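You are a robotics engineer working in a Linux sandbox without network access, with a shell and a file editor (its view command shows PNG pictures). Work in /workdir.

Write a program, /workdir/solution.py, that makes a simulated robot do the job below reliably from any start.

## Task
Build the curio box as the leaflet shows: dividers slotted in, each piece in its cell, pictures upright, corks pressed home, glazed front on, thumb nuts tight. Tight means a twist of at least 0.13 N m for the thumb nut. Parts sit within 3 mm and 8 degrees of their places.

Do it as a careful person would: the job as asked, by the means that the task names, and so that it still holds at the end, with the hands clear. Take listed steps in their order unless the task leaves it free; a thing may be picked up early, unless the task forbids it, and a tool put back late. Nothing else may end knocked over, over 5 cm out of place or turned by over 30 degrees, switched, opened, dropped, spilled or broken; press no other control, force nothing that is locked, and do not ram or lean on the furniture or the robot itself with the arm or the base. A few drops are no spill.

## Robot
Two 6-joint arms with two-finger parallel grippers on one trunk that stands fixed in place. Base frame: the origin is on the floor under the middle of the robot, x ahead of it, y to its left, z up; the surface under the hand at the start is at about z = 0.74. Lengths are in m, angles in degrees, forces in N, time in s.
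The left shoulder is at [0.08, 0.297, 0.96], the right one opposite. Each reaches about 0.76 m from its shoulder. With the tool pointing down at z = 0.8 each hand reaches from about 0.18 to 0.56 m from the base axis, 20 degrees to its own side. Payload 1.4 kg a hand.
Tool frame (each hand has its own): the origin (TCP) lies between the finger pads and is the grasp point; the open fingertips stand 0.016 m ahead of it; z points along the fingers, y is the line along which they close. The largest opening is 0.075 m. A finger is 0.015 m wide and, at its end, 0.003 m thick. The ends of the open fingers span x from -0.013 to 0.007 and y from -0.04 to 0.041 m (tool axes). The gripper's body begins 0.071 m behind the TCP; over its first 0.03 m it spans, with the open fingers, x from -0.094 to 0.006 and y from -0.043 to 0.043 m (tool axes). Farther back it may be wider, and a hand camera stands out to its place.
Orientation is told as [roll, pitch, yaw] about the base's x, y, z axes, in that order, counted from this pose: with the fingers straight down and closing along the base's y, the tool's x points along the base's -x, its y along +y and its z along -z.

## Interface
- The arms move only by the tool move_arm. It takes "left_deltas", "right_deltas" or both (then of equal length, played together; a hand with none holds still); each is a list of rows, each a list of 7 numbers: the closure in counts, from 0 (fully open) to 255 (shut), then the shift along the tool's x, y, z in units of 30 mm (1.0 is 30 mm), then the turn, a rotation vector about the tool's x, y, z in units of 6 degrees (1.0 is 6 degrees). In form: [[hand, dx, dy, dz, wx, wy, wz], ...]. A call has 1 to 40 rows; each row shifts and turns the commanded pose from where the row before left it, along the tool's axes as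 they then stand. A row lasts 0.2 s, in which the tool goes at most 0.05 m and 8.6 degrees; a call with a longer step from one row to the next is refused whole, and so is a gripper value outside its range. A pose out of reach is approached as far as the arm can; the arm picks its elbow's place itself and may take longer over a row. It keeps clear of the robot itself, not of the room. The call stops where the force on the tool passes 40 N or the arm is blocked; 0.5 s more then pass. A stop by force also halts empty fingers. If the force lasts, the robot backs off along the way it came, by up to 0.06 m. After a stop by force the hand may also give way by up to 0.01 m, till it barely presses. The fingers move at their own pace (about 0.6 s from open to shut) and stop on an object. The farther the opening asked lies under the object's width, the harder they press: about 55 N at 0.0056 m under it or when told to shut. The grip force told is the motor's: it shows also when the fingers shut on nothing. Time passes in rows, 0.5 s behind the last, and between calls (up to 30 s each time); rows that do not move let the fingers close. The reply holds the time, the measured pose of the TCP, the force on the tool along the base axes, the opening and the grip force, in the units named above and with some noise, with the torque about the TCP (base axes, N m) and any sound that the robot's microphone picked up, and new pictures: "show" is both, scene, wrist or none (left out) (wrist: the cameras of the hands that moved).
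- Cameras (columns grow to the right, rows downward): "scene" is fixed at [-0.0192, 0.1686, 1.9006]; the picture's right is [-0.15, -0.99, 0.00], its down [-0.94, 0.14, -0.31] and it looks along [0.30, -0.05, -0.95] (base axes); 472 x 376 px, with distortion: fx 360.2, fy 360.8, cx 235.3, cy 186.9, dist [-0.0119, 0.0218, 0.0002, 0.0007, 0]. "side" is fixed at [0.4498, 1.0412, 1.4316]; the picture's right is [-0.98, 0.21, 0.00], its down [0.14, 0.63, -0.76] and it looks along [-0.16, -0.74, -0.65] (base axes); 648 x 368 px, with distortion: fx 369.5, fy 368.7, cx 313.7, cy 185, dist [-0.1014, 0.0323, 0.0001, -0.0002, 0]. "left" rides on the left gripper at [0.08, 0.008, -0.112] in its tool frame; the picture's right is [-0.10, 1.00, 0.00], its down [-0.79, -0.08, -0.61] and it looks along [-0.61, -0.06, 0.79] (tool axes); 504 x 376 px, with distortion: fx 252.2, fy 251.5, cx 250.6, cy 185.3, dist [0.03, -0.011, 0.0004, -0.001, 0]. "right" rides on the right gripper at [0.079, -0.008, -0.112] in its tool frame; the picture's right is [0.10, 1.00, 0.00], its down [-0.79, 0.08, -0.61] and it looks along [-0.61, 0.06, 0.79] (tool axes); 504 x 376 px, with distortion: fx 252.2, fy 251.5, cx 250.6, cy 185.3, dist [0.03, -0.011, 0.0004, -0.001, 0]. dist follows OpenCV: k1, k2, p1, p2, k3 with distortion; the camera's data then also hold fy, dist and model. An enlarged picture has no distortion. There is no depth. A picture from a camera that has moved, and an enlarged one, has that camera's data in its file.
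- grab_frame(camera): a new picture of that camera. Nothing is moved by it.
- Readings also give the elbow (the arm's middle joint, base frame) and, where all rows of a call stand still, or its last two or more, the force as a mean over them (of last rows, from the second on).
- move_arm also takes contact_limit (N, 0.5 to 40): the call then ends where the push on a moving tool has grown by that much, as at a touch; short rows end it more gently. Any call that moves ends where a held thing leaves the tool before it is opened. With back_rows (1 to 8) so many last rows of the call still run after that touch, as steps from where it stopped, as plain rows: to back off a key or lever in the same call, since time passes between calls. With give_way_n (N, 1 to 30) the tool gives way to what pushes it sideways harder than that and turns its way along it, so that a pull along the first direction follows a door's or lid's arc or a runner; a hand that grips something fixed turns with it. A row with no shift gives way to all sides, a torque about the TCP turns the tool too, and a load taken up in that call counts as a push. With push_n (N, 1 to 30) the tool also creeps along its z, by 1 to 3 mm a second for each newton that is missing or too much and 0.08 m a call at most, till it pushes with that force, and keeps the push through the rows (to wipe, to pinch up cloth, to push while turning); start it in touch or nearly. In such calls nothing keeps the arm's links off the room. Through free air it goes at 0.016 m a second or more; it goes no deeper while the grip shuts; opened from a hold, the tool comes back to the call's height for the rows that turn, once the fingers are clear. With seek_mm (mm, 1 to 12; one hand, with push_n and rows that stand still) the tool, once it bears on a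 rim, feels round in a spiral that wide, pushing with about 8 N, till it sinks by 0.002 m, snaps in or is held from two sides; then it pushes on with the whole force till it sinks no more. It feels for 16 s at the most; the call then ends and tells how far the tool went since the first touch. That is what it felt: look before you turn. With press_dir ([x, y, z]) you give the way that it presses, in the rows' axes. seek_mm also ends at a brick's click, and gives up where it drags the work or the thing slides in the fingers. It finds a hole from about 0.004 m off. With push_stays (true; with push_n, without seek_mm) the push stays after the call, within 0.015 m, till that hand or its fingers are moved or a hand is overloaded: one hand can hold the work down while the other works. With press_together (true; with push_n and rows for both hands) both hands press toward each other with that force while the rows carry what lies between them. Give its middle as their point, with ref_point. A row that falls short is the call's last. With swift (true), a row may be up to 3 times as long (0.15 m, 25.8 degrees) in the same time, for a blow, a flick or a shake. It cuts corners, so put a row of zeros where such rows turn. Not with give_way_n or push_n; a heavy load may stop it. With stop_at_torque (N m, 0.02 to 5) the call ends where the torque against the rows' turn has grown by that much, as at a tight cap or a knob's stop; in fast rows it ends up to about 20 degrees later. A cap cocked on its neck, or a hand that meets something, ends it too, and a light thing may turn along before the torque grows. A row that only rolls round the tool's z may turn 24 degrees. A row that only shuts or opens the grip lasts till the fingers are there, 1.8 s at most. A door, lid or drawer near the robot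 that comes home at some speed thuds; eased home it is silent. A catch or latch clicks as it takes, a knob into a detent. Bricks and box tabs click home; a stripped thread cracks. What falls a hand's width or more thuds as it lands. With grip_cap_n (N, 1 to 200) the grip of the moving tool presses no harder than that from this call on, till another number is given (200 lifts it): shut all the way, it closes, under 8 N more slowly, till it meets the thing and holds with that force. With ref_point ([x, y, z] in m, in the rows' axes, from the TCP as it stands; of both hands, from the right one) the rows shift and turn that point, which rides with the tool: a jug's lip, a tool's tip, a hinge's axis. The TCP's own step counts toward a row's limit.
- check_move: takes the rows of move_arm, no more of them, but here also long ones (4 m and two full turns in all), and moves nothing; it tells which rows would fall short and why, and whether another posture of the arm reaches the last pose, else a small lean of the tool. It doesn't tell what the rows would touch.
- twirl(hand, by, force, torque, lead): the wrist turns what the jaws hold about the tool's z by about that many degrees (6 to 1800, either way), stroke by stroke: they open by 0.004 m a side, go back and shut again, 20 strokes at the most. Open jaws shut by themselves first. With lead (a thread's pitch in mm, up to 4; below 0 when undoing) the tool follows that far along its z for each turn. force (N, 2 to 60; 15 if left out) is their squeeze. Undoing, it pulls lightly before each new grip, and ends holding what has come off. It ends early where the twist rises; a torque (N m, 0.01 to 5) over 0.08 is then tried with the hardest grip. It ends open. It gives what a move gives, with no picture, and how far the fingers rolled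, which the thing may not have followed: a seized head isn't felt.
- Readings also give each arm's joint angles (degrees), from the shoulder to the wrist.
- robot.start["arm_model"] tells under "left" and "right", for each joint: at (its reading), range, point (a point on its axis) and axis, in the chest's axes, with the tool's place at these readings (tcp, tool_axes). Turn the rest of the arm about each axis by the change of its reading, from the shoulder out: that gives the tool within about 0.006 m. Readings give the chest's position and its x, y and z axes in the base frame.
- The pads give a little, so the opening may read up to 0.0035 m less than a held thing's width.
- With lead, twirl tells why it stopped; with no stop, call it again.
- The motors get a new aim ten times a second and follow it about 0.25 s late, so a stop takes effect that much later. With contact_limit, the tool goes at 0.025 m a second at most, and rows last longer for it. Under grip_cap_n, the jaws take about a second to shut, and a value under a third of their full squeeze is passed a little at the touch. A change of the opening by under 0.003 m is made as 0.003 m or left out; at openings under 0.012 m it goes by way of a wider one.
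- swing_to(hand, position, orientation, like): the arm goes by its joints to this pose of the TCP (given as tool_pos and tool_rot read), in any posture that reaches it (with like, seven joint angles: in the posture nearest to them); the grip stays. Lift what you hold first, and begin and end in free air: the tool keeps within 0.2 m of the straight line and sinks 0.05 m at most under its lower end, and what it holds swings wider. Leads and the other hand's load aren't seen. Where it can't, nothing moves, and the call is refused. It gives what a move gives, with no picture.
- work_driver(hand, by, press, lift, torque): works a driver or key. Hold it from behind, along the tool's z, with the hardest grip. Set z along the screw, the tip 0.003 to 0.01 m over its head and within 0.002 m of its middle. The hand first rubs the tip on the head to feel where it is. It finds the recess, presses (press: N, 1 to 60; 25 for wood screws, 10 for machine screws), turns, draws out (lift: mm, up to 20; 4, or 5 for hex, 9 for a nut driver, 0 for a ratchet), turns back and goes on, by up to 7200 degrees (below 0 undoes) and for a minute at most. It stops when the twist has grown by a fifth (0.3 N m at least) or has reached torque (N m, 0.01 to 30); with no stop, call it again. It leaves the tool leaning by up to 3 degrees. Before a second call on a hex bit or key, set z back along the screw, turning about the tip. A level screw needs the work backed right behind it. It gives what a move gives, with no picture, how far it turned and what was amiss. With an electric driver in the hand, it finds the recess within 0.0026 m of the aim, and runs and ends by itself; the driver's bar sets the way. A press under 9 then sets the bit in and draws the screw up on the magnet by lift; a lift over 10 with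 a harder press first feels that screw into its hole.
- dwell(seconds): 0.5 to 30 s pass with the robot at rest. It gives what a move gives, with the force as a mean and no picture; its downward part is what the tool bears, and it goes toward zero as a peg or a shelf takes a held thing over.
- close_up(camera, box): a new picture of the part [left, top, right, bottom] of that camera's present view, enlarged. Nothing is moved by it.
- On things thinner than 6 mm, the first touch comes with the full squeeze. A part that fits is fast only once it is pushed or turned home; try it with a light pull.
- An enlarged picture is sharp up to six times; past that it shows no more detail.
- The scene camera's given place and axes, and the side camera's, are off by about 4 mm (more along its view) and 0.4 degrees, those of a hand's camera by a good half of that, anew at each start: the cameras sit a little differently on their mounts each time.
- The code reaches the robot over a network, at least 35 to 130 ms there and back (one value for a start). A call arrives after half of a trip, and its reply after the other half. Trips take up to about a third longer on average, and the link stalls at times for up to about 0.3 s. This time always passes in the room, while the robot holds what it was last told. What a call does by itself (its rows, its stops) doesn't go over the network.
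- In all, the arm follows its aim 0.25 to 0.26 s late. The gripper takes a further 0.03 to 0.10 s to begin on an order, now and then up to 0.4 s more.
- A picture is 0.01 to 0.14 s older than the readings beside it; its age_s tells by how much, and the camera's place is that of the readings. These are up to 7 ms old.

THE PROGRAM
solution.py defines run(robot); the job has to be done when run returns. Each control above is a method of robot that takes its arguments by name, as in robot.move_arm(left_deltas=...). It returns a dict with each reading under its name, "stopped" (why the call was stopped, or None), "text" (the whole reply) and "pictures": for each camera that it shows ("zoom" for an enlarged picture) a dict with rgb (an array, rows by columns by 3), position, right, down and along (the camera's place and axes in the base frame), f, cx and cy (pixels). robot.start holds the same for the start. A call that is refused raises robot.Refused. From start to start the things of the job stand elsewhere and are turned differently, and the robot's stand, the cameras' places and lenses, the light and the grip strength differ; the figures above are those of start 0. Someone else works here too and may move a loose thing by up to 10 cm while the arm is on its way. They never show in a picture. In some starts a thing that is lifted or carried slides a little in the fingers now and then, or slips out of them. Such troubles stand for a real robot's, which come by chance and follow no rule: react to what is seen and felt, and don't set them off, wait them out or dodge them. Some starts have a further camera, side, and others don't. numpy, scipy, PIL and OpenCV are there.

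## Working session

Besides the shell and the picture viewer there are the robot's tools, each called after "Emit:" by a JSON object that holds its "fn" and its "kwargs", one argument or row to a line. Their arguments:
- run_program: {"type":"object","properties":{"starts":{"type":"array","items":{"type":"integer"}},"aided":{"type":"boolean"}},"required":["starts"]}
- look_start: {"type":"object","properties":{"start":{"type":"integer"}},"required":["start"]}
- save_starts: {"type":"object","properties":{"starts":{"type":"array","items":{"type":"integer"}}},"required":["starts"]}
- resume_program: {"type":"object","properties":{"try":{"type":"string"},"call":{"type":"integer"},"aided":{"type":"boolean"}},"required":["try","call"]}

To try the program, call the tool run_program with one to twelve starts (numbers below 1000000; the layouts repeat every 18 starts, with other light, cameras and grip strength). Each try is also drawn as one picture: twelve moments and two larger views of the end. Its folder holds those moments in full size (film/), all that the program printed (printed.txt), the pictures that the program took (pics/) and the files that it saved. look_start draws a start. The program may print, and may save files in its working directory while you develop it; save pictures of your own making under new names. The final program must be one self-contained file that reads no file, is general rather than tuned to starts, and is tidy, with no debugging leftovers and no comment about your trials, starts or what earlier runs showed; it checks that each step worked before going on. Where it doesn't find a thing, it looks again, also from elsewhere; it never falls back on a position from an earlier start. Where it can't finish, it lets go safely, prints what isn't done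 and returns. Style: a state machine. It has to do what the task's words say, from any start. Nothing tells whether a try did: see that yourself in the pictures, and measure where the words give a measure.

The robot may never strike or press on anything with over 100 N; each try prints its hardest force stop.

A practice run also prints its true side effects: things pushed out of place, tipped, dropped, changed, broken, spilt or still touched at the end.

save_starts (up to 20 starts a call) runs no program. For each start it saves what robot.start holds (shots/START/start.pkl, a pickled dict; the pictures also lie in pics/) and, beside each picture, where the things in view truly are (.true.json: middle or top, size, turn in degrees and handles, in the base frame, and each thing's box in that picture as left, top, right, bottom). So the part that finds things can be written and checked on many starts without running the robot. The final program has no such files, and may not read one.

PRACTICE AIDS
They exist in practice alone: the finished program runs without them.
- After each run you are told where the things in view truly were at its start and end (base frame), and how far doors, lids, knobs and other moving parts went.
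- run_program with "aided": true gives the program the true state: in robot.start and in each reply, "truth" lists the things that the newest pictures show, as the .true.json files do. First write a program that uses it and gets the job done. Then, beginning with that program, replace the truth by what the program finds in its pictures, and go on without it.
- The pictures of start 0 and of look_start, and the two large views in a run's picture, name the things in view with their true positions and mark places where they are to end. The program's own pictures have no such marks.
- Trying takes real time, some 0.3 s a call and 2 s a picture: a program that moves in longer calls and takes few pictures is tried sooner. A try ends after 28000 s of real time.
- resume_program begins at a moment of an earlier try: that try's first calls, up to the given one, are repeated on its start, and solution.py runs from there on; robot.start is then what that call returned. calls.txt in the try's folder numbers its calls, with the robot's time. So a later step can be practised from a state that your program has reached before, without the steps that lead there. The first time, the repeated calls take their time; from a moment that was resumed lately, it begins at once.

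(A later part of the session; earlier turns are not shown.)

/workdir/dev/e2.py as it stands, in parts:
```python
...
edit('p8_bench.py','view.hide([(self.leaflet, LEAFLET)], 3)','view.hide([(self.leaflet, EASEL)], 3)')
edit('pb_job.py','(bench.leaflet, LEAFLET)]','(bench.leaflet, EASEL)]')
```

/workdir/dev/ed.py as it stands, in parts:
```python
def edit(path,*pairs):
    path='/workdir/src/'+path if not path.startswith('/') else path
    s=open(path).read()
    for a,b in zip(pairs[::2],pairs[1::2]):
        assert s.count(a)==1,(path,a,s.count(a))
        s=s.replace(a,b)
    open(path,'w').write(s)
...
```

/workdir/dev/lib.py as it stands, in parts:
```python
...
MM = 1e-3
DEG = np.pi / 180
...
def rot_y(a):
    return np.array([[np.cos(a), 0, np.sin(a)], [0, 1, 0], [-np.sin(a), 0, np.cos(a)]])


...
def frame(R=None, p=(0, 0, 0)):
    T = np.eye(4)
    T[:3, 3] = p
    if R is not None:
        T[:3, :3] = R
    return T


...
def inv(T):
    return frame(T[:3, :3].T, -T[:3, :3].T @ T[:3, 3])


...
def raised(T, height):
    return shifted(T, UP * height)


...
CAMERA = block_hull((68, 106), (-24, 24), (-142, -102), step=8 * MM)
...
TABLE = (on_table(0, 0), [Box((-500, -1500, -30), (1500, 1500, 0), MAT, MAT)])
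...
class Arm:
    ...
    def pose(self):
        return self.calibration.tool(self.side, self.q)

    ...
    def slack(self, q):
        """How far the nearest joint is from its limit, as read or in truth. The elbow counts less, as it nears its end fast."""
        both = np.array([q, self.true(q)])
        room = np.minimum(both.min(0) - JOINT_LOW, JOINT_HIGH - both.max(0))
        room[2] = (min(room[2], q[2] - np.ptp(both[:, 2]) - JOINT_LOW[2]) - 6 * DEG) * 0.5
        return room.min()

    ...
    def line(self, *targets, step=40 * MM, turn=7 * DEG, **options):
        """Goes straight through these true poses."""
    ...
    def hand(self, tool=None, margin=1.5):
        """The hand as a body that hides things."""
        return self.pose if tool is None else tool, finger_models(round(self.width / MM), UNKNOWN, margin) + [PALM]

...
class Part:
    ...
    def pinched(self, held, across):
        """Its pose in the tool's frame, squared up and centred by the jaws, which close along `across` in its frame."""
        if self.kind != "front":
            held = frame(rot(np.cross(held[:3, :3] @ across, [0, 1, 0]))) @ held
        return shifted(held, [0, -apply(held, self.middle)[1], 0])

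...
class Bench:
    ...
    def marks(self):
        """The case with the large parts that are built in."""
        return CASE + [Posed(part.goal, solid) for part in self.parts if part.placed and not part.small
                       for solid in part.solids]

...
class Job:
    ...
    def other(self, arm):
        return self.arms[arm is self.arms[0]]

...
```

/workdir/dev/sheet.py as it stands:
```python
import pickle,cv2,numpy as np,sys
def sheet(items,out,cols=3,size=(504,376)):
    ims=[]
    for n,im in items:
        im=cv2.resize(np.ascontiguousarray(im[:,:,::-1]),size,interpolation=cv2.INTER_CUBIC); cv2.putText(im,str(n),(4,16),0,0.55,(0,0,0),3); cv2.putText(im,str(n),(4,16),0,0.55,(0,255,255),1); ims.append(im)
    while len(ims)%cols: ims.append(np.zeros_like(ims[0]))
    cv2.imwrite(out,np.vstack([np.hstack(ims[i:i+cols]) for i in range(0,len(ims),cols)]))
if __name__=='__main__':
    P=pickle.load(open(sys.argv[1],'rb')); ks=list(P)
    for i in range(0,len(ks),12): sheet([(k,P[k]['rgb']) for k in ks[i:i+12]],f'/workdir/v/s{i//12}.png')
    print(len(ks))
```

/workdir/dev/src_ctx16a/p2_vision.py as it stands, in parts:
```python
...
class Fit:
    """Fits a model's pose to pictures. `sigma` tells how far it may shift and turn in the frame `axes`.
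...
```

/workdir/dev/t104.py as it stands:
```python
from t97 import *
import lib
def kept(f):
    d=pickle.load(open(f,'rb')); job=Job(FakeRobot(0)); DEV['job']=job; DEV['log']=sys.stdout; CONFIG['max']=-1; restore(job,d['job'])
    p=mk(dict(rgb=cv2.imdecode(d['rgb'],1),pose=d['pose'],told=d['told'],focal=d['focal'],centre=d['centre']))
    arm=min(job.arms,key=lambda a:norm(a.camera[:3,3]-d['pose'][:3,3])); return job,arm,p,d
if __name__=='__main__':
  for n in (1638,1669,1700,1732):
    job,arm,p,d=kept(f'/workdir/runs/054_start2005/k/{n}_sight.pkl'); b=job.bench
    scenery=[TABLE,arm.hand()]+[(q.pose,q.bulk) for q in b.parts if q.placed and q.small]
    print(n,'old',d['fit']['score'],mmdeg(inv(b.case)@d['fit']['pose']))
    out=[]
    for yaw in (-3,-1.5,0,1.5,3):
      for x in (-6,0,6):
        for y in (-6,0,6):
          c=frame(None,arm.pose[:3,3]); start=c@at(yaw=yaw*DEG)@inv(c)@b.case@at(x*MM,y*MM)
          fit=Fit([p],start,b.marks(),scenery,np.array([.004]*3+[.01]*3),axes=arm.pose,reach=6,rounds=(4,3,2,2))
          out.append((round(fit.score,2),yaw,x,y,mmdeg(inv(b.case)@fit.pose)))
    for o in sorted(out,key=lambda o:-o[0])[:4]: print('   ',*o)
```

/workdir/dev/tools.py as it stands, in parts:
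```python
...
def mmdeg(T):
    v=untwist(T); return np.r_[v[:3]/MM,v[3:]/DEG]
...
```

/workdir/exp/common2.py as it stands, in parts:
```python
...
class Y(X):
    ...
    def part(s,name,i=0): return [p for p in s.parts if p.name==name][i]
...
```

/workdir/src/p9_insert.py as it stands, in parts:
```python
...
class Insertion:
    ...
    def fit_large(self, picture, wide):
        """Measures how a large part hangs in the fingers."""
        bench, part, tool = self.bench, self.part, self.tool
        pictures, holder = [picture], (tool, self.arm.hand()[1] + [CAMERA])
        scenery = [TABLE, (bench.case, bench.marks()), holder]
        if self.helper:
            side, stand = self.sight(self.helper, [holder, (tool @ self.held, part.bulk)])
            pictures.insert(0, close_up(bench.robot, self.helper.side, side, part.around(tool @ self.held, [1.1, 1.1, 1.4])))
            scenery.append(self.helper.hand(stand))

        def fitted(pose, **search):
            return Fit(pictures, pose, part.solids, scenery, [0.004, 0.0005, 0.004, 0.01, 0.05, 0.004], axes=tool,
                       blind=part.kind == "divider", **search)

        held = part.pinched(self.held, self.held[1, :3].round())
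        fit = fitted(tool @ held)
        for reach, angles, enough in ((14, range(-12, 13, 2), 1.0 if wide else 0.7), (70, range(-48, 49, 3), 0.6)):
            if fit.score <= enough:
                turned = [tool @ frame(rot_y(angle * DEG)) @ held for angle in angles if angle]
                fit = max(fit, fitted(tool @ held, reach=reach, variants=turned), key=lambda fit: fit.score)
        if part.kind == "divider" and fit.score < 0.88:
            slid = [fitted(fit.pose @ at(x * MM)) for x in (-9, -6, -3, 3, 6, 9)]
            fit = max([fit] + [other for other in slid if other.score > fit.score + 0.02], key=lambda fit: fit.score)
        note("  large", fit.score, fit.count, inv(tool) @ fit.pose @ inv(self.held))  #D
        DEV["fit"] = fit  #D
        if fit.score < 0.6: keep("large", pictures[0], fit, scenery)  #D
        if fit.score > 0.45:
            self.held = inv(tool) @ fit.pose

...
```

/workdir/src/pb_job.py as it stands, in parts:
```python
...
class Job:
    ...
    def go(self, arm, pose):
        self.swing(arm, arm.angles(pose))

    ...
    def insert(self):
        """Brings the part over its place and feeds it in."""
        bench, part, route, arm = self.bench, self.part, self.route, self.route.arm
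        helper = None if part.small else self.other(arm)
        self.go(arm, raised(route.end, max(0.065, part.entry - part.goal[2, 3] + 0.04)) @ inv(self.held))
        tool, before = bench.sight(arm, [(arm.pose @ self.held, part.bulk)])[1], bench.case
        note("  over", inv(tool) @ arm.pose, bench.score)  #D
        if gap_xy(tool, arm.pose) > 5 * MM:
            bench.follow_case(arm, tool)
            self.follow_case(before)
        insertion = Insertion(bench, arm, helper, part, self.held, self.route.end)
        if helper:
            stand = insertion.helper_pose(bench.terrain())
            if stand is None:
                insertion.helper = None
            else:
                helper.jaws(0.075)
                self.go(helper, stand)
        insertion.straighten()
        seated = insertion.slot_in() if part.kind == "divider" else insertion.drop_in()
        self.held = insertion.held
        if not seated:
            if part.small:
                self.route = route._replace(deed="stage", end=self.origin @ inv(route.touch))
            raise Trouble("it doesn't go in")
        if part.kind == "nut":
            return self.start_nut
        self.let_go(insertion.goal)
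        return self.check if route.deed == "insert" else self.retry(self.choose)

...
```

View /workdir/runs/056_start2007/film.png

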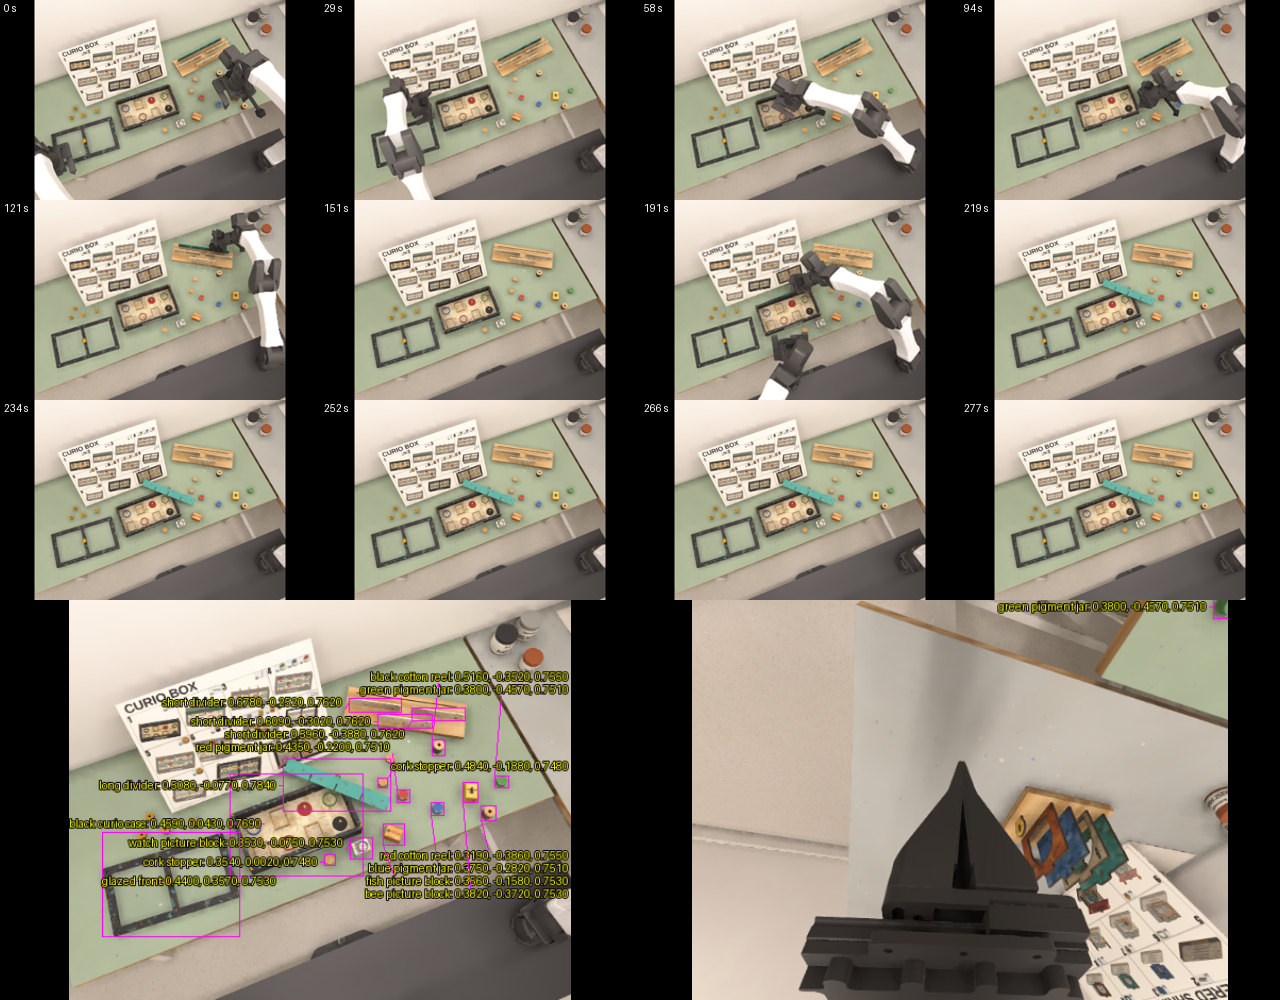

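```bash
cd /workdir && head -12 runs/056_start2007/moves.txt | cut -c1-200; grep -E "^7[0-9] " runs/054_start2007/moves.txt | cut -c1-200; ls runs/056_start2007/pics | head -20; ls runs/056_start2007/k; cat dev/show.py
```

```text
78 r 20 c255  p [517.6 -3.6 145.8] lag [-39.6 6.6 -25.1] q [25.0 38.3 0.0 85.8 17.1 52.1 -50.2] F [3.1 -1.1 2.1] w 2.0 52.0
80 l 1 c0  p [109.2 584.1 259.8] lag [0.9 0.0 -0.1] q [-80.1 5.0 0.0 93.9 72.1 90.0 -0.1] F [0.0 -0.4 0.5] w 75.1 0.1
81 l 18 c0  p [342.8 79.7 165.9] lag [0.4 1.5 0.6] q [44.7 -3.8 0.0 134.9 6.2 109.9 20.3] F [0.7 0.2 0.9] w 75.1 0.2
85 r 7 c255  p [517.7 2.1 135.2] lag [-39.7 0.4 -38.5] q [24.7 39.5 0.0 88.1 11.5 49.1 -49.8] F [2.0 -2.8 4.7] w 2.0 52.0
89 l 18 c0  p [109.9 582.8 260.2] lag [0.2 1.3 -0.5] q [-79.9 4.5 0.0 94.4 71.9 90.1 0.2] F [-0.4 -2.0 -0.1] w 75.1 0.0
90 r 30 c255  p [110.0 -584.0 259.6] lag [0.1 -0.1 0.1] q [-80.1 5.1 0.0 93.9 72.2 89.9 -0.1] F [-0.1 1.8 -0.7] w 2.0 51.9
93 r 27 c255  p [508.7 0.3 148.8] lag [-39.8 3.9 -28.2] q [25.8 36.8 0.0 87.8 16.3 52.3 -50.2] F [4.3 -0.6 2.7] w 2.0 52.1
95 l 1 c0  p [110.0 583.1 260.4] lag [0.1 1.0 -0.7] q [-79.9 4.5 0.0 94.4 71.9 90.1 0.2] F [0.1 -0.6 -1.0] w 75.1 0.0
96 l 18 c0  p [341.5 118.5 167.1] lag [-0.0 0.7 0.1] q [32.9 -12.1 0.0 142.9 2.2 90.5 1.4] F [1.5 -0.6 -0.3] w 75.1 0.1
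100 r 8 c255  p [508.6 6.0 129.5] lag [-46.7 0.8 -41.1] q [25.1 38.0 0.0 94.5 3.3 47.8 -49.5] F [2.4 -2.0 5.6] w 2.0 51.7
104 l 18 c0  p [110.0 584.0 260.1] lag [0.1 0.1 -0.4] q [-80.0 5.1 0.0 93.8 72.2 90.1 0.2] F [-0.5 -1.0 -0.7] w 75.1 0.1
105 r 31 c255  p [108.9 -584.3 258.9] lag [1.2 0.2 0.8] q [-80.2 5.2 0.0 94.0 72.0 90.1 -0.2] F [-1.0 1.3 -1.5] w 2.0 52.2
70 r 2 c194  p [645.3 -374.8 73.1] lag [1.1 2.0 -1.9] q [-16.0 70.8 0.0 38.0 50.3 44.7 -67.7] F [2.2 -0.5 1.4] w 18.0 0.0
71 r 1 c194  p [644.9 -374.1 70.5] lag [2.0 2.3 -1.8] q [-16.0 71.1 0.0 38.1 50.1 44.4 -67.4] F [-6.6 1.7 1.0] w 18.0 0.0
72 r 4 c194  p [647.9 -372.2 45.0] lag [-0.0 1.3 -3.9] q [-15.8 72.9 0.0 40.5 45.2 44.4 -67.1] F [1.1 -0.1 0.5] w 18.0 0.1
73 r 1 c194  p [646.2 -371.7 42.4] lag [0.1 -0.1 -3.0] q [-15.8 73.2 0.0 40.4 45.7 44.5 -67.7] F [7.0 -3.5 -0.8] w 18.0 0.2
74 r 1 c194  p [645.5 -373.4 41.8] lag [0.6 0.3 -1.9] q [-15.9 73.2 0.0 40.4 45.7 44.5 -67.8] F [-1.6 0.6 -0.1] w 18.0 0.0
75 r 1 c255 200 p [645.1 -372.8 39.1] lag [1.0 -0.3 0.8] q [-15.9 72.6 0.0 42.4 43.9 44.5 -67.2] F [-3.0 1.1 -0.7] w 2.0 52.3
76 r 7 c255  p [644.7 -373.3 97.5] lag [1.4 -0.4 2.6] q [-15.9 69.8 0.0 34.6 54.8 44.5 -67.2] F [-5.2 1.5 -1.1] w 2.0 51.9
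78 r 19 c255  p [525.8 -11.4 140.7] lag [-47.8 14.4 -20.0] q [24.4 39.1 0.0 85.2 16.9 54.0 -49.6] F [3.6 -4.1 2.3] w 2.0 51.9
095_right.json
095_right.png
098_right.json
098_right.png
101_right.json
101_right.png
102_left.json
102_left.png
103_zoom.json
103_zoom.png
106_right.json
106_right.png
107_left.json
107_left.png
108_zoom.json
108_zoom.png
112_scene.json
112_scene.png
113_zoom.json
113_zoom.png
0084_large.jpg
0084_large.pkl
0088_large.jpg
0088_large.pkl
0099_large.jpg
0099_large.pkl
0103_large.jpg
0103_large.pkl
0114_large.jpg
0114_large.pkl
0118_large.jpg
0118_large.pkl
import sys,glob,cv2,os; sys.path.insert(0,'/workdir/dev')
from sheet import sheet
run=sys.argv[1]; items=[]
for pat in sys.argv[2:]:
    fs=sorted(glob.glob(f'/workdir/runs/{run}/k/{pat}*.jpg')) or sorted(glob.glob(f'/workdir/runs/{run}/{pat}'))
    items+=[(os.path.basename(f)[:-4],cv2.imread(f)[...,::-1]) for f in fs]
print(len(items)); sheet(items[:12],'/workdir/v/a.png',cols=min(3,len(items)) if len(items)!=4 else 2)
```

```bash
cd /workdir && python3 dev/show.py 056_start2007 pics/095_right.png pics/098_right.png pics/102_left.png pics/103_zoom.png pics/107_left.png 0084
```

```text
6
```

View /workdir/v/a.png

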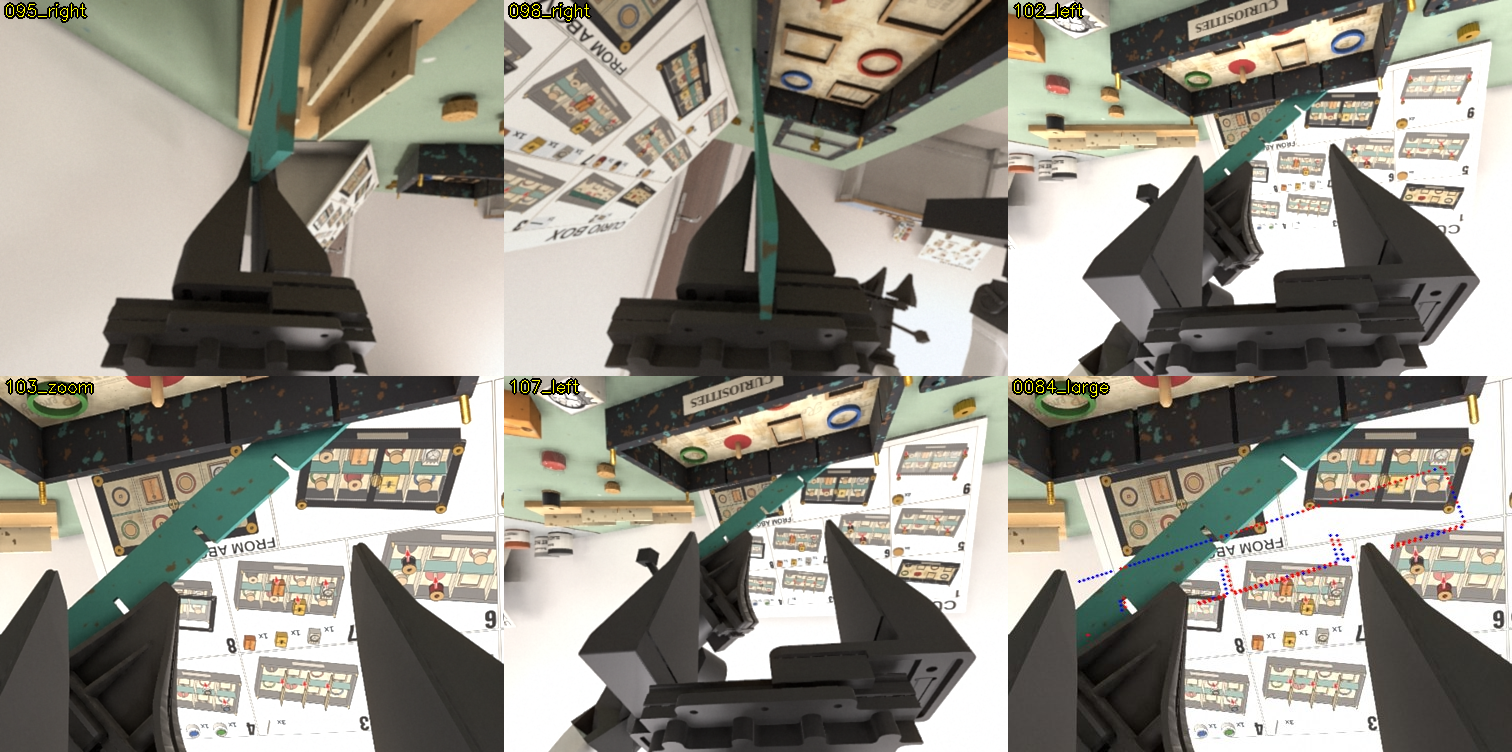

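```bash
cd /workdir && sed -n 95,215p src/p2_vision.py; sed -n 255,318p src/p8_bench.py; sed -n 1,30p src/p9_insert.py
```

```text
class Hull:
    """A convex body with eight corners, in the order of a box's."""

    def __init__(self, corners, colour=UNKNOWN, step=3 * MM):
        self.points = np.array(corners, float) * MM
        planes = np.unique(ConvexHull(self.points).equations.round(6), axis=0)
        self.normals, self.offsets = planes[:, :3], planes[:, 3]
        self.top = self.side = colour
        self.step = step

    def hit(self, origin, rays):
        toward = rays @ self.normals.T
        t = -(self.normals @ origin + self.offsets) / np.where(toward == 0, 1e-12, toward)
        enter, leave = np.where(toward < 0, t, 0).max(1), np.where(toward < 0, np.inf, t).min(1)
        return np.where((enter < leave) & (enter > 0), enter, np.inf), np.zeros(len(rays), bool)

    def edges(self, eye=None):
        points, ways = [], []
        for a, b in (self.points[[i, i | bit]] for i in range(8) for bit in (1, 2, 4) if not i & bit):
            count = int(norm(b - a) / self.step) + 1
            points.append(a + (b - a) * (np.arange(count)[:, None] + 0.5) / count)
            ways.append(np.tile(unit(b - a), (count, 1)))
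        return np.vstack(points), np.vstack(ways)

    def corners(self):
        return self.points


class Posed:
    """A solid that is moved to another pose."""

    def __init__(self, pose, solid):
        self.pose, self.solid, self.top, self.side = pose, solid, solid.top, solid.side

    def hit(self, origin, rays):
        return self.solid.hit(apply(inv(self.pose), origin), rays @ self.pose[:3, :3])

    def edges(self, eye):
        points, ways = self.solid.edges(apply(inv(self.pose), eye))
        return apply(self.pose, points), ways @ self.pose[:3, :3].T

    def corners(self):
        return apply(self.pose, self.solid.corners())


class Picture:
    """An undistorted picture with its camera's pose."""

    def __init__(self, data):
        self.rgb = data["rgb"]
        self.focal = np.array([data["f"], data.get("fy", data["f"])], float)
        self.centre = np.array([data["cx"], data["cy"]], float) - 0.5
        u, _, v = np.linalg.svd(np.array([data["right"], data["down"], data["along"]], float).T)
        self.pose = self.told = frame(u @ v, data["position"])
        self.size = np.array(self.rgb.shape[1::-1])
        if data.get("dist") is not None:
            K = np.array([[self.focal[0], 0, self.centre[0]], [0, self.focal[1], self.centre[1]], [0, 0, 1]])
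            self.rgb = cv2.undistort(self.rgb, K, np.array(data["dist"], float))
        self.smooth, self.grains = cv2.GaussianBlur(self.rgb.astype(np.float32), (0, 0), 0.7), {}

    def grain(self, blur):
        """The direction of the edges, as a field of doubled angles that is longer where they are clear."""
        if blur not in self.grains:
            dx, dy = (cv2.Sobel(self.smooth, -1, *order, scale=1 / 8) for order in ((1, 0), (0, 1)))
            xx, xy, yy = ((a * b).sum(-1) for a, b in ((dx, dx), (dx, dy), (dy, dy)))
            field = np.dstack([xx - yy, 2 * xy]) / (xx + yy + 40)[..., None]
            self.grains[blur] = cv2.GaussianBlur(field, (0, 0), blur * 0.4)
        return self.grains[blur]

    def local(self, points):
        return (points - self.pose[:3, 3]) @ self.pose[:3, :3]

    def pixels(self, points):
        X = self.local(points)
        return X[..., :2] / np.maximum(X[..., 2:], 1e-3) * self.focal + self.centre

    def rays(self, pixels):
        flat = (pixels - self.centre) / self.focal
        return np.concatenate([flat, np.ones_like(flat[..., :1])], -1) @ self.pose[:3, :3].T

    def inside(self, pixels, border=4):
        return ((pixels > border) & (pixels < self.size - 1 - border)).all(-1)

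    def sample(self, pixels, image=None):
        pixels = pixels.astype(np.float32)
        return cv2.remap(self.smooth if image is None else image, pixels[..., 0], pixels[..., 1],
                         cv2.INTER_LINEAR, borderMode=cv2.BORDER_REPLICATE)


def cast(bodies, origin, rays):
    """Colour, depth and body number that each ray meets first. A body is (pose, solids)."""
    depth, colour = np.full(len(rays), np.inf), np.full((len(rays), 3), np.nan)
    which = np.full(len(rays), -1)
    with np.errstate(divide="ignore", invalid="ignore"):
        for number, (pose, solids) in enumerate(bodies):
            start, ways = apply(inv(pose), origin), rays @ pose[:3, :3]
            for solid in solids:
                t, on_top = solid.hit(start, ways)
                nearer = t < depth
                if nearer.any():
                    depth[nearer], which[nearer] = t[nearer], number
                    colour[nearer] = np.where(on_top[nearer, None], solid.top, solid.side)
    return colour, depth, which


class Edges:
    """The edge points of a model that a picture should show, each with the change of colour across it.

    A `blind` view takes any change of colour, for close views of parts whose shading is not known.
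    """

    def __init__(self, picture, pose, solids, scenery, blind=False):
        eye = picture.pose[:3, 3]
        outlines = [solid.edges(apply(inv(pose), eye)) for solid in solids]
        points, ways = (np.vstack(part) for part in zip(*outlines))
        world = apply(pose, points)
        pixels, depth = picture.pixels(world), picture.local(world)[:, 2]
        along = unit(picture.pixels(world + 1e-4 * ways @ pose[:3, :3].T) - pixels)
        index = np.flatnonzero((depth > 0.02) & picture.inside(pixels))
        normals, pixels = np.c_[-along[index, 1], along[index, 0]], pixels[index]
        probes = np.vstack([pixels + k * normals for k in (1.5, -1.5, 0.1, -0.1)])
                note("  close", fits[-1].score, fits[-1].count, inv(pose) @ fits[-1].pose)  #D
        return max(fits, key=lambda fit: fit.score)

    def locate(self, arm, part):
        """Measures a part with the hand's camera. Returns the part that it turns out to be, or None where it shows none."""
        picture = arm.picture()
        if not part.small:
            if part in self.stock() and not self.find_rack(picture, [arm.hand()]):
                return None
            fit = self.hover_fit(arm, picture, part, part.pose)
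            if fit.score < 0.4:
                return None
            part.pose = fit.pose
            return part
        inside = self.in_case(part.pose)
        for found, guess in [(part, part.pose)] if inside else self.guesses(arm, picture, part):
            fit = self.verify(arm, picture, found, [guess] + [levelled(part.pose)] * (not inside and found.kind != "block"))
            if fit.score > (0.45 if found.kind == "block" else 0.55):
                if found.kind == "reel":
                    name = read_reel(fit.views[0].picture, fit.pose)
                    found = next((reel for reel in self.parts if reel.name == name and not reel.placed), found)
                self.checked.append((fit.pose, found.name))
                part.pose, found.pose = found.pose, fit.pose
                return found
        return None

    def in_place(self, arm, part, goal):
        """Where the hand's camera shows a part that should be at this pose in the case; None where it doesn't show it there."""
        try:
            picture, tool = self.sight(arm, [(goal, part.bulk)])
        except Trouble:
            return None
        if part.small:
            fit = self.close_fit(arm, picture, tool, part, goal, [0.002] * 3 + [0.02, 0.02, 0.02 if part.kind == "block" else 1e-4],
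                                 np.eye(3), self.bodies(part), ())
        else:
            scenery = [TABLE, arm.hand(tool)] + self.bodies(part)
            fit = Fit([picture], goal, part.solids, scenery, [0.001, 0.001, 0.003, 0.01, 0.02, 0.005], reach=5)
            keep("check", picture, fit, scenery, fit.score < 0.5)  #D
        note("  offset", fit.score, fit.count, inv(goal) @ fit.pose, self.score)  #D
        return fit.pose if fit.score > 0.3 else None

    def blind_spots(self):
        """Groups of points on the free mat that the scene camera hasn't shown, the largest first."""
        terrain = Terrain(self.covers(), self.leaflet, self.mat)
        points, groups = np.array([point for point in self.unseen if terrain.clearance(point[None] - 8 * MM * UP, 7)]), []
        while len(points) > 3:
            near = norm(points[:, None] - points) < 0.09
            near = near[near.sum(1).argmax()]
            groups.append(points[near][::1 + near.sum() // 12])
            points = points[~near]
        return groups

    def stages(self, part):
        """Places to put a part down on its way: free slots for a short divider, free spots on the mat for a small part."""
        if part.name == "short divider":
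            return [self.case @ twin.goal for twin in self.parts if twin.name == part.name and twin is not part
                    and not any(gap_xy(other.pose, self.case @ twin.goal) < 0.01 for other in self.others() if other.name == part.name)]
        terrain, spots = self.terrain(), []
        disc = np.array([[r * np.cos(a), r * np.sin(a), 0.002] for r in (0.008, 0.02, 0.032) for a in ROUND])
        for x, y, _ in sorted(self.spaces, key=lambda space: norm(space[:2] - [0.33, 0])) if part.small else ():
            if len(spots) < 20 and terrain.clearance(apply(on_table(x, y), disc), 7):
                spots.append(on_table(x, y))
        return [spot @ at(yaw=yaw) for spot in spots for yaw in (ROUND[::2] if part.kind == "block" else [0])]


# ---------------------------------------------------------------------------------------------
# Feeding a held part into its place

class Insertion:
    """Guides a held part by sight. Poses called `relative` are told from the part's goal.

    For a large part, the other arm is the `helper`: its camera shows from the side how the part hangs in the fingers.
    """
    SPOTS = np.array([(0, 0, 0), (-0.8, 0, 0), (0.8, 0, 0), (0, -0.7, 0), (0, 0.7, 0), (-1.6, 0, 0), (1.6, 0, 0)])
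    RISE = 6

    def __init__(self, bench, arm, helper, part, held, goal):
        self.bench, self.arm, self.helper, self.part, self.held, self.goal = bench, arm, helper, part, held, goal
        self.depth, self.bias, self.tool = part.entry - part.goal[2, 3], np.zeros(6), arm.pose
        self.fixes = {}

    def tool_at(self, relative):
        return self.goal @ relative @ inv(self.held)

    def helper_pose(self, terrain):
        """The pose from which the other hand has the best view of the part, clear of the working arm."""
        arm, helper, part = self.arm, self.helper, self.part
        busy = cKDTree(np.vstack([body_points(arm, arm.angles(self.tool_at(at(z=z)))) for z in (0, 0.04, 0.09)]))
        marks = apply(raised(self.goal, self.depth), part.outline[::1 + len(part.outline) // 60])
        holder = (self.tool_at(at(z=self.depth)), arm.hand()[1] + [WRIST, CAMERA])
        face = self.goal[:3, 1] if part.kind == "divider" else UP
        options = []
        for yaw, lean, distance, row in itertools.product(np.arange(0, 131, 15) * np.sign(SHOULDER[arm.side][1]),
```

```bash
cd /workdir && sed -n 215,326p src/p2_vision.py; cd dev; cat > t109.py <<'EOF'
from t104 import *
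job,arm,p,d=kept('/workdir/runs/056_start2007/k/0084_large.pkl'); b=job.bench; part=job.part
arm=job.route.arm; helper=job.other(arm)
tool=d['fit']['axes']; held=job.held
scenery=[TABLE,(b.case,b.marks()),(tool,arm.hand()[1]+[CAMERA]),helper.hand(d['scenery'][-1])]
out=[]
for a in range(-48,49,4):
    f=Fit([p],tool@frame(rot_y(a*DEG))@held,part.solids,scenery,[0.004,0.0005,0.004,0.01,0.05,0.004],axes=tool,blind=True,reach=14)
    print(a,round(f.score,2),f.count,mmdeg(inv(tool)@f.pose@inv(held)))
EOF
python3 t109.py
```

```text
        probes = np.vstack([pixels + k * normals for k in (1.5, -1.5, 0.1, -0.1)])
        colour, seen, which = cast([(pose, solids)] + scenery, eye, picture.rays(probes))
        if blind:
            colour[(which != 0) & (seen > np.tile(depth[index], 4))] = -100
        colour, seen = colour.reshape(4, -1, 3), seen.reshape(4, -1)
        change = colour[0] - colour[1]
        keep = ((norm(change) > 45) & (seen[2:].min(0) > depth[index] - 1.5 * MM)
                & (norm(colour[:2] - colour[2:]).sum(0) < 1))
        self.picture, self.index, self.points, self.normals = picture, index[keep], points[index[keep]], normals[keep]
        self.blind, self.change = blind, unit(change[keep])
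        self.contrast = np.full(keep.sum(), 40.0) if blind else norm(change[keep])

    def strength(self, gradient, pick=slice(None)):
        """How strongly colour gradients (..., point, 3) run the expected way."""
        if self.blind:
            return norm(gradient)
        return np.maximum((gradient * self.change[pick]).sum(-1), 0) ** 3 / ((gradient**2).sum(-1) + 1e-3)

    def best_shift(self, pose, reach):
        """The shift in pixels, up to `reach`, that lays most points on fitting edges, and its score."""
        step = max(2.0, reach / 18)
        pick = slice(None, None, 1 + len(self.points) // 250)
        grid = np.array(list(itertools.product(np.arange(-reach, reach + 0.1, step), repeat=2)))
        grid = grid[norm(grid) <= reach]
        pixels, normals = self.picture.pixels(apply(pose, self.points[pick]))[None] + grid[:, None], self.normals[pick]
        if self.blind:
            doubled = np.c_[normals[:, 0] ** 2 - normals[:, 1] ** 2, 2 * normals.prod(1)]
            score = (self.picture.sample(pixels, self.picture.grain(step)) * doubled).sum(-1).mean(1)
        else:
            image = cv2.GaussianBlur(self.picture.smooth, (0, 0), step * 0.6)
            gradient = self.picture.sample(pixels + normals / 2, image) - self.picture.sample(pixels - normals / 2, image)
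            score = np.tanh(self.strength(gradient, pick) * step**0.5 / (self.contrast[pick] * 0.12)).mean(1)
        score = score * (1 - 0.1 * (norm(grid) / reach) ** 2)
        return score.max(), grid[score.argmax()]

    def measure(self, pose, reach):
        """Finds each point's edge within `reach` pixels along its normal."""
        pixels = self.picture.pixels(apply(pose, self.points))
        offsets = np.arange(-reach - 1, reach + 1.01, 0.5)
        line = pixels[None] + offsets[:, None, None] * self.normals
        aside, spread = self.normals[:, ::-1] * [1, -1], (-3, -1.5, 0, 1.5, 3) if self.blind else (-1, 0, 1)
        profile = sum(self.picture.sample(line + k * aside) for k in spread) / len(spread)
        power, offsets = self.strength(profile[2:] - profile[:-2]), offsets[1:-1]
        peaks = power[1:-1] * (power[1:-1] >= power[:-2]) * (power[1:-1] > power[2:])
        liking = np.minimum(peaks, 0.3 * self.contrast) * np.exp(-0.5 * (offsets[1:-1, None] / reach) ** 2)
        j, i = liking.argmax(0), np.arange(len(pixels))
        a, b, c = power[j, i], power[j + 1, i], power[j + 2, i]
        fine = np.clip(0.25 * (a - c) / np.minimum(a - 2 * b + c, -1e-6), -0.5, 0.5)
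        self.found = pixels + (offsets[j + 1] + fine)[:, None] * self.normals
        self.weight = np.clip(peaks[j, i] / (0.15 * self.contrast), 0, 1) * (peaks[j, i] > (2.5 if self.blind else 4))

    def linearise(self, pose, axes):
        """Distances to the found edges, and their change with a twist in the frame `axes`."""
        picture, world = self.picture, apply(pose, self.points)
        X, scaled = picture.local(world), self.normals * picture.focal
        slope = np.c_[scaled, -(scaled * X[:, :2]).sum(1) / X[:, 2]] / X[:, 2:]
        slope = slope @ picture.pose[:3, :3].T @ axes[:3, :3]
        miss = ((self.found - picture.pixels(world)) * self.normals).sum(1)
        return miss, np.c_[slope, np.cross(apply(inv(axes), world), slope)]


class Fit:
    """Fits a model's pose to pictures. `sigma` tells how far it may shift and turn in the frame `axes`.

    With `reach`, the first picture is searched that many pixels around the pose and its `variants`.
    """

    def __init__(self, pictures, pose, solids, scenery, sigma, axes=None, reach=0, rounds=(6, 4, 3, 2, 2),
                 blind=False, variants=()):
        self.pose, self.score, self.count, self.information = pose, 0.0, 0, np.zeros((6, 6))
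        self.views, self.start = [], pose
        self.axes = axes = pose if axes is None else axes
        prior = np.diag(np.asarray(sigma, float) ** -2)
        moved = np.zeros(6)
        if reach:
            moved = self.first_guess(Edges(pictures[0], pose, solids, scenery, blind), prior, reach, variants)
        for number, width in enumerate(rounds):
            self.pose = self.posed(moved)
            if number in (0, 2):
                views = (Edges(picture, self.pose, solids, scenery, blind) for picture in pictures)
                self.views = [view for view in views if len(view.points)]
                if sum(len(view.points) for view in self.views) < 10:
                    return
            for view in self.views:
                view.measure(self.pose, width)
            sure = np.concatenate([view.weight for view in self.views])
            for step in range(4):
                miss, slope = (np.concatenate(part) for part in
                               zip(*(view.linearise(self.pose, axes @ twist(moved)) for view in self.views)))
                weight = sure / (1 + (miss / (0.3 * width / (1 + 0.5 * step) + 0.2)) ** 2) ** 2
                self.information = slope.T @ (slope * weight[:, None])
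                change = np.linalg.solve(self.information + prior, slope.T @ (weight * miss) - prior @ moved)
                moved = untwist(twist(moved) @ twist(change))
                self.pose = self.posed(moved)
        self.count = len(miss)
        self.score = np.mean((sure > 0.3) & (np.abs(miss) < 1.2))

    def posed(self, moved):
        return self.axes @ twist(moved) @ inv(self.axes) @ self.start

    def first_guess(self, view, prior, reach, variants):
        if len(view.points) < 10:
            return np.zeros(6)
        (_, shift), pose = max(((view.best_shift(pose, reach), pose) for pose in (self.start, *variants)),
                               key=lambda option: option[0][0])
        view.found = view.picture.pixels(apply(pose, view.points)) + shift
        moved = untwist(inv(self.axes) @ pose @ inv(self.start) @ self.axes)
        for _ in range(3):
            miss, slope = view.linearise(self.posed(moved), self.axes @ twist(moved))
            change = np.linalg.solve(slope.T @ slope + prior, slope.T @ miss - prior @ moved)
            moved = untwist(twist(moved) @ twist(change))
        return moved
-48 0.35 170 [  6.3   0.1   6.3  -0.  -48.5   0. ]
-44 0.34 167 [  2.8   0.   -3.9   0.  -43.8   0. ]
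-40 0.32 112 [  1.2   0.   -5.4  -0.  -39.9   0. ]
-36 0.33 110 [  2.7  -0.   -1.   -0.  -35.8  -0. ]
-32 0.37 109 [ -4.6  -0.1  -4.1  -0.1 -31.2  -0. ]
-28 0.41 107 [  1.9  -0.    5.8  -0.  -28.1  -0. ]
-24 0.44 104 [  2.9   0.    8.1  -0.  -25.1   0. ]
-20 0.43 111 [  1.5   0.    6.5   0.1 -20.2   0. ]
-16 0.42 105 [ -6.4   0.    3.4  -0.1 -16.1  -0. ]
-12 0.42 113 [ -3.   -0.    0.8   0.  -11.9   0. ]
-8 0.53 110 [-5.4 -0.  -2.1 -0.  -9.3 -0. ]
-4 0.45 200 [-2.5  0.   5.5 -0.1 -4.2 -0. ]
0 0.5 184 [-6.3 -0.1 -2.9  0.1  0.7  0. ]
4 0.39 214 [ 0.9  0.  -0.8 -0.1  4.  -0. ]
8 0.38 209 [-3.4  0.   5.3 -0.1  8.  -0. ]
12 0.37 196 [-4.  -0.  -0.8 -0.1 12.2 -0. ]
16 0.45 193 [-6.6 -0.1 -4.4  0.1 16.4  0. ]
20 0.32 203 [ 1.7  0.  -0.4 -0.  19.8 -0. ]
24 0.34 194 [-4.6 -0.1 -3.3  0.1 23.5  0. ]
28 0.39 188 [-3.3 -0.1  1.6  0.2 28.2  0. ]
32 0.38 183 [ 1.9  0.1  4.6 -0.1 31.4 -0. ]
36 0.52 168 [ 8.7  0.1  3.6 -0.  35.8 -0. ]
40 0.75 157 [ 3.6  0.1  3.9 -0.1 40.1 -0. ]
44 0.51 152 [-1.5 -0.   4.7  0.  43.5  0. ]
48 0.45 148 [-4.7 -0.   5.4 -0.  47.7  0. ]
```

```bash
cd /workdir && for r in 050 051 054; do grep -h "^  large" runs/${r}_start*/log.txt | awk '{print int($2*20)/20}' | sort -n | uniq -c | tr '\n' ';'; echo; done; grep "^  large 0.[45]" runs/05[014]_start*/log.txt | grep -v 2007 | cut -c1-120 | head -30
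```

```text
      1 0.15;     10 0.2;     23 0.25;     36 0.3;     42 0.35;     16 0.4;      5 0.45;      2 0.5;      4 0.55;      3 0.6;      8 0.65;     11 0.7;     19 0.75;     24 0.8;     75 0.85;    193 0.9;    303 0.95;     27 1;
      5 0.5;      5 0.55;     14 0.6;     19 0.65;     10 0.7;     16 0.75;     39 0.8;     83 0.85;    159 0.9;    249 0.95;     30 1;
      1 0.3;      3 0.4;      2 0.45;      8 0.5;     15 0.55;     16 0.6;     10 0.65;     24 0.7;     32 0.75;     24 0.8;    102 0.85;    465 0.9;    450 0.95;     34 1;
runs/050_start57/log.txt:  large 0.41 161 [7.1 -0.6 -3.9 | -0.1 0.8 -0.1]
runs/050_start57/log.txt:  large 0.40 167 [-3.6 -0.3 -2.4 | -0.1 0.2 -0.0]
runs/050_start57/log.txt:  large 0.44 131 [6.5 0.4 -8.1 | 0.8 9.2 0.0]
runs/050_start57/log.txt:  large 0.41 138 [-9.4 -0.4 3.3 | -0.7 -0.1 -0.1]
runs/050_start57/log.txt:  large 0.40 87 [-6.0 0.2 4.9 | 0.2 4.3 0.1]
runs/050_start57/log.txt:  large 0.40 124 [1.0 -0.2 -2.7 | 0.0 2.4 0.0]
runs/050_start57/log.txt:  large 0.41 107 [1.2 0.5 3.1 | -0.2 -6.0 0.1]
runs/050_start57/log.txt:  large 0.46 103 [3.0 -0.3 -1.1 | 0.2 4.1 -0.0]
runs/050_start57/log.txt:  large 0.45 133 [-2.9 0.0 10.2 | -0.0 12.7 -0.0]
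runs/050_start57/log.txt:  large 0.41 96 [-1.6 0.3 8.0 | -0.1 5.4 0.1]
runs/050_start57/log.txt:  large 0.40 166 [1.0 -0.3 1.1 | -0.0 12.2 -0.1]
runs/050_start57/log.txt:  large 0.40 166 [2.5 -0.2 -4.0 | 0.6 -3.9 -0.0]
runs/050_start57/log.txt:  large 0.40 161 [-0.2 0.0 0.1 | 0.4 -2.0 0.0]
runs/050_start57/log.txt:  large 0.51 103 [3.8 -0.3 -2.7 | -0.6 11.9 -0.0]
runs/050_start57/log.txt:  large 0.42 165 [2.8 0.8 -8.5 | 0.1 -2.1 0.1]
runs/050_start57/log.txt:  large 0.41 166 [5.0 -0.6 -9.0 | -0.2 -2.0 -0.0]
runs/050_start57/log.txt:  large 0.43 132 [0.8 0.4 -0.7 | 0.5 -0.3 0.1]
runs/050_start57/log.txt:  large 0.47 91 [0.6 0.2 -2.1 | 0.0 0.2 0.0]
runs/050_start57/log.txt:  large 0.46 87 [1.5 -0.2 -2.6 | -0.3 -0.1 -0.0]
runs/050_start57/log.txt:  large 0.45 87 [0.6 -0.1 -1.1 | -0.0 0.5 -0.0]
runs/050_start57/log.txt:  large 0.40 70 [-1.9 -0.0 3.6 | 0.0 -0.5 -0.0]
runs/050_start57/log.txt:  large 0.57 138 [0.1 -0.0 -0.0 | 0.4 0.0 0.0]
runs/050_start57/log.txt:  large 0.42 85 [0.1 -0.1 0.1 | 0.3 -0.0 -0.0]
runs/050_start59/log.txt:  large 0.56 436 [0.5 0.1 0.2 | 0.8 0.0 -0.1]
runs/050_start61/log.txt:  large 0.56 428 [0.5 0.3 1.2 | 0.2 -0.5 -0.3]
runs/050_start64/log.txt:  large 0.57 423 [0.8 0.1 -0.4 | 0.2 0.3 -0.1]
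runs/050_start68/log.txt:  large 0.54 317 [1.2 -0.5 -1.3 | -0.1 0.1 0.1]
runs/051_start47/log.txt:  large 0.58 336 [-0.5 0.4 -0.5 | -0.1 -0.0 0.1]
runs/051_start47/log.txt:  large 0.51 337 [0.5 0.5 -0.6 | 0.3 0.1 0.1]
runs/051_start54/log.txt:  large 0.56 405 [-0.0 0.0 0.1 | 0.1 0.1 0.1]
```

```bash
cd /workdir && python3 - <<'EOF'
import sys; sys.path.insert(0,'dev')
from ed import *
edit('p9_insert.py',
"""        held = part.pinched(self.held, self.held[1, :3].round())
        fit = fitted(tool @ held)
        for reach, angles, enough in ((14, range(-12, 13, 2), 1.0 if wide else 0.7), (70, range(-48, 49, 3), 0.6)):
            if fit.score <= enough:
                turned = [tool @ frame(rot_y(angle * DEG)) @ held for angle in angles if angle]
                fit = max(fit, fitted(tool @ held, reach=reach, variants=turned), key=lambda fit: fit.score)
        if part.kind == "divider" and fit.score < 0.88:
""","""        def turned(angles):
            return [tool @ frame(rot_y(angle * DEG)) @ held for angle in angles if angle]

        held = part.pinched(self.held, self.held[1, :3].round())
        fit = fitted(tool @ held)
        if wide or fit.score < 0.7:
            fit = max(fit, fitted(tool @ held, reach=14, variants=turned(range(-12, 13, 2))), key=lambda fit: fit.score)
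        if part.kind == "divider" and fit.score < 0.62:
            tipped = [fitted(pose, reach=14) for pose in turned(range(-54, 55, 3))]
            fit = max([fit] + [other for other in tipped if other.score > 0.62 and other.count > 60], key=lambda fit: fit.score)
        if part.kind == "divider" and fit.score < 0.88:
""",
"        if fit.score > 0.45:\n            self.held = inv(tool) @ fit.pose","        if fit.score > (0.55 if part.kind == \"divider\" else 0.45):\n            self.held = inv(tool) @ fit.pose")
edit('pb_job.py',
"""        self.go(arm, raised(route.end, max(0.065, part.entry - part.goal[2, 3] + 0.04)) @ inv(self.held))
""","""        hover = raised(route.end, max(0.065, part.entry - part.goal[2, 3] + 0.04)) @ inv(self.held)
        higher = [raised(hover, rise) for rise in (0.09, 0.05) if part.kind == "divider"]
        self.go(arm, next((pose for pose in higher if arm.slack(arm.angles(pose)) > 3 * DEG), hover))
        if higher:
            arm.line(hover, step=15 * MM, pause=2)
""")
EOF
bash dev/build.sh
```

```text
(no output)
```

Emit:
{"fn": "resume_program", "kwargs": {
  "try": "054_start2007",
  "call": 77,
  "aided": true
}}

```text
start 2007: the program ran to its end; ended at 437 s after 214 calls; force stops 0; side effects: none; picture: runs/057_start2007/film.png
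truly, at the start (base frame, m): black curio case middle [0.481, 0.041, 0.769], turned -93.0 degrees; long divider middle [0.67, -0.317, 0.762], turned -82.0 degrees; short divider middle [0.626, -0.243, 0.762], turned -82.0 degrees; short divider middle [0.647, -0.401, 0.762], turned -82.0 degrees; short divider middle [0.603, -0.326, 0.762], turned -82.0 degrees; red pigment jar middle [0.435, -0.22, 0.751], turned 112.0 degrees; blue pigment jar middle [0.375, -0.282, 0.751], turned -143.0 degrees; green pigment jar middle [0.38, -0.457, 0.751], turned 46.0 degrees; red cotton reel middle [0.319, -0.386, 0.755], turned 46.0 degrees; black cotton reel middle [0.516, -0.352, 0.755], turned -49.0 degrees; fish picture block middle [0.356, -0.158, 0.753], turned -43.0 degrees; bee picture block middle [0.382, -0.372, 0.753], turned -117.0 degrees; watch picture block middle [0.353, -0.075, 0.753], turned 0.0 degrees; glazed front middle [0.44, 0.357, 0.753], turned -94.0 degrees; cork stopper middle [0.484, -0.188, 0.748], turned 72.0 degrees; cork stopper middle [0.354, 0.002, 0.748], turned -158.0 degrees
truly, at the end (base frame, m): black curio case middle [0.485, 0.061, 0.769], turned -93.0 degrees; long divider middle [0.485, 0.061, 0.764], turned -93.0 degrees; short divider middle [0.678, -0.252, 0.762], turned -121.0 degrees; short divider middle [0.596, -0.388, 0.762], turned -121.0 degrees; short divider middle [0.609, -0.302, 0.762], turned -121.0 degrees; red pigment jar middle [0.435, -0.22, 0.751], turned 112.0 degrees; blue pigment jar middle [0.375, -0.282, 0.751], turned -143.0 degrees; green pigment jar middle [0.38, -0.457, 0.751], turned 46.0 degrees; red cotton reel middle [0.319, -0.386, 0.755], turned 46.0 degrees; black cotton reel middle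 [0.516, -0.352, 0.755], turned -49.0 degrees; fish picture block middle [0.356, -0.158, 0.753], turned -43.0 degrees; bee picture block middle [0.382, -0.372, 0.753], turned -117.0 degrees; watch picture block middle [0.353, -0.075, 0.753], turned 0.0 degrees; glazed front middle [0.44, 0.357, 0.753], turned -94.0 degrees; cork stopper middle [0.484, -0.188, 0.748], turned 72.0 degrees; cork stopper middle [0.354, 0.002, 0.748], turned -158.0 degrees
long divider: it doesn't go in
```

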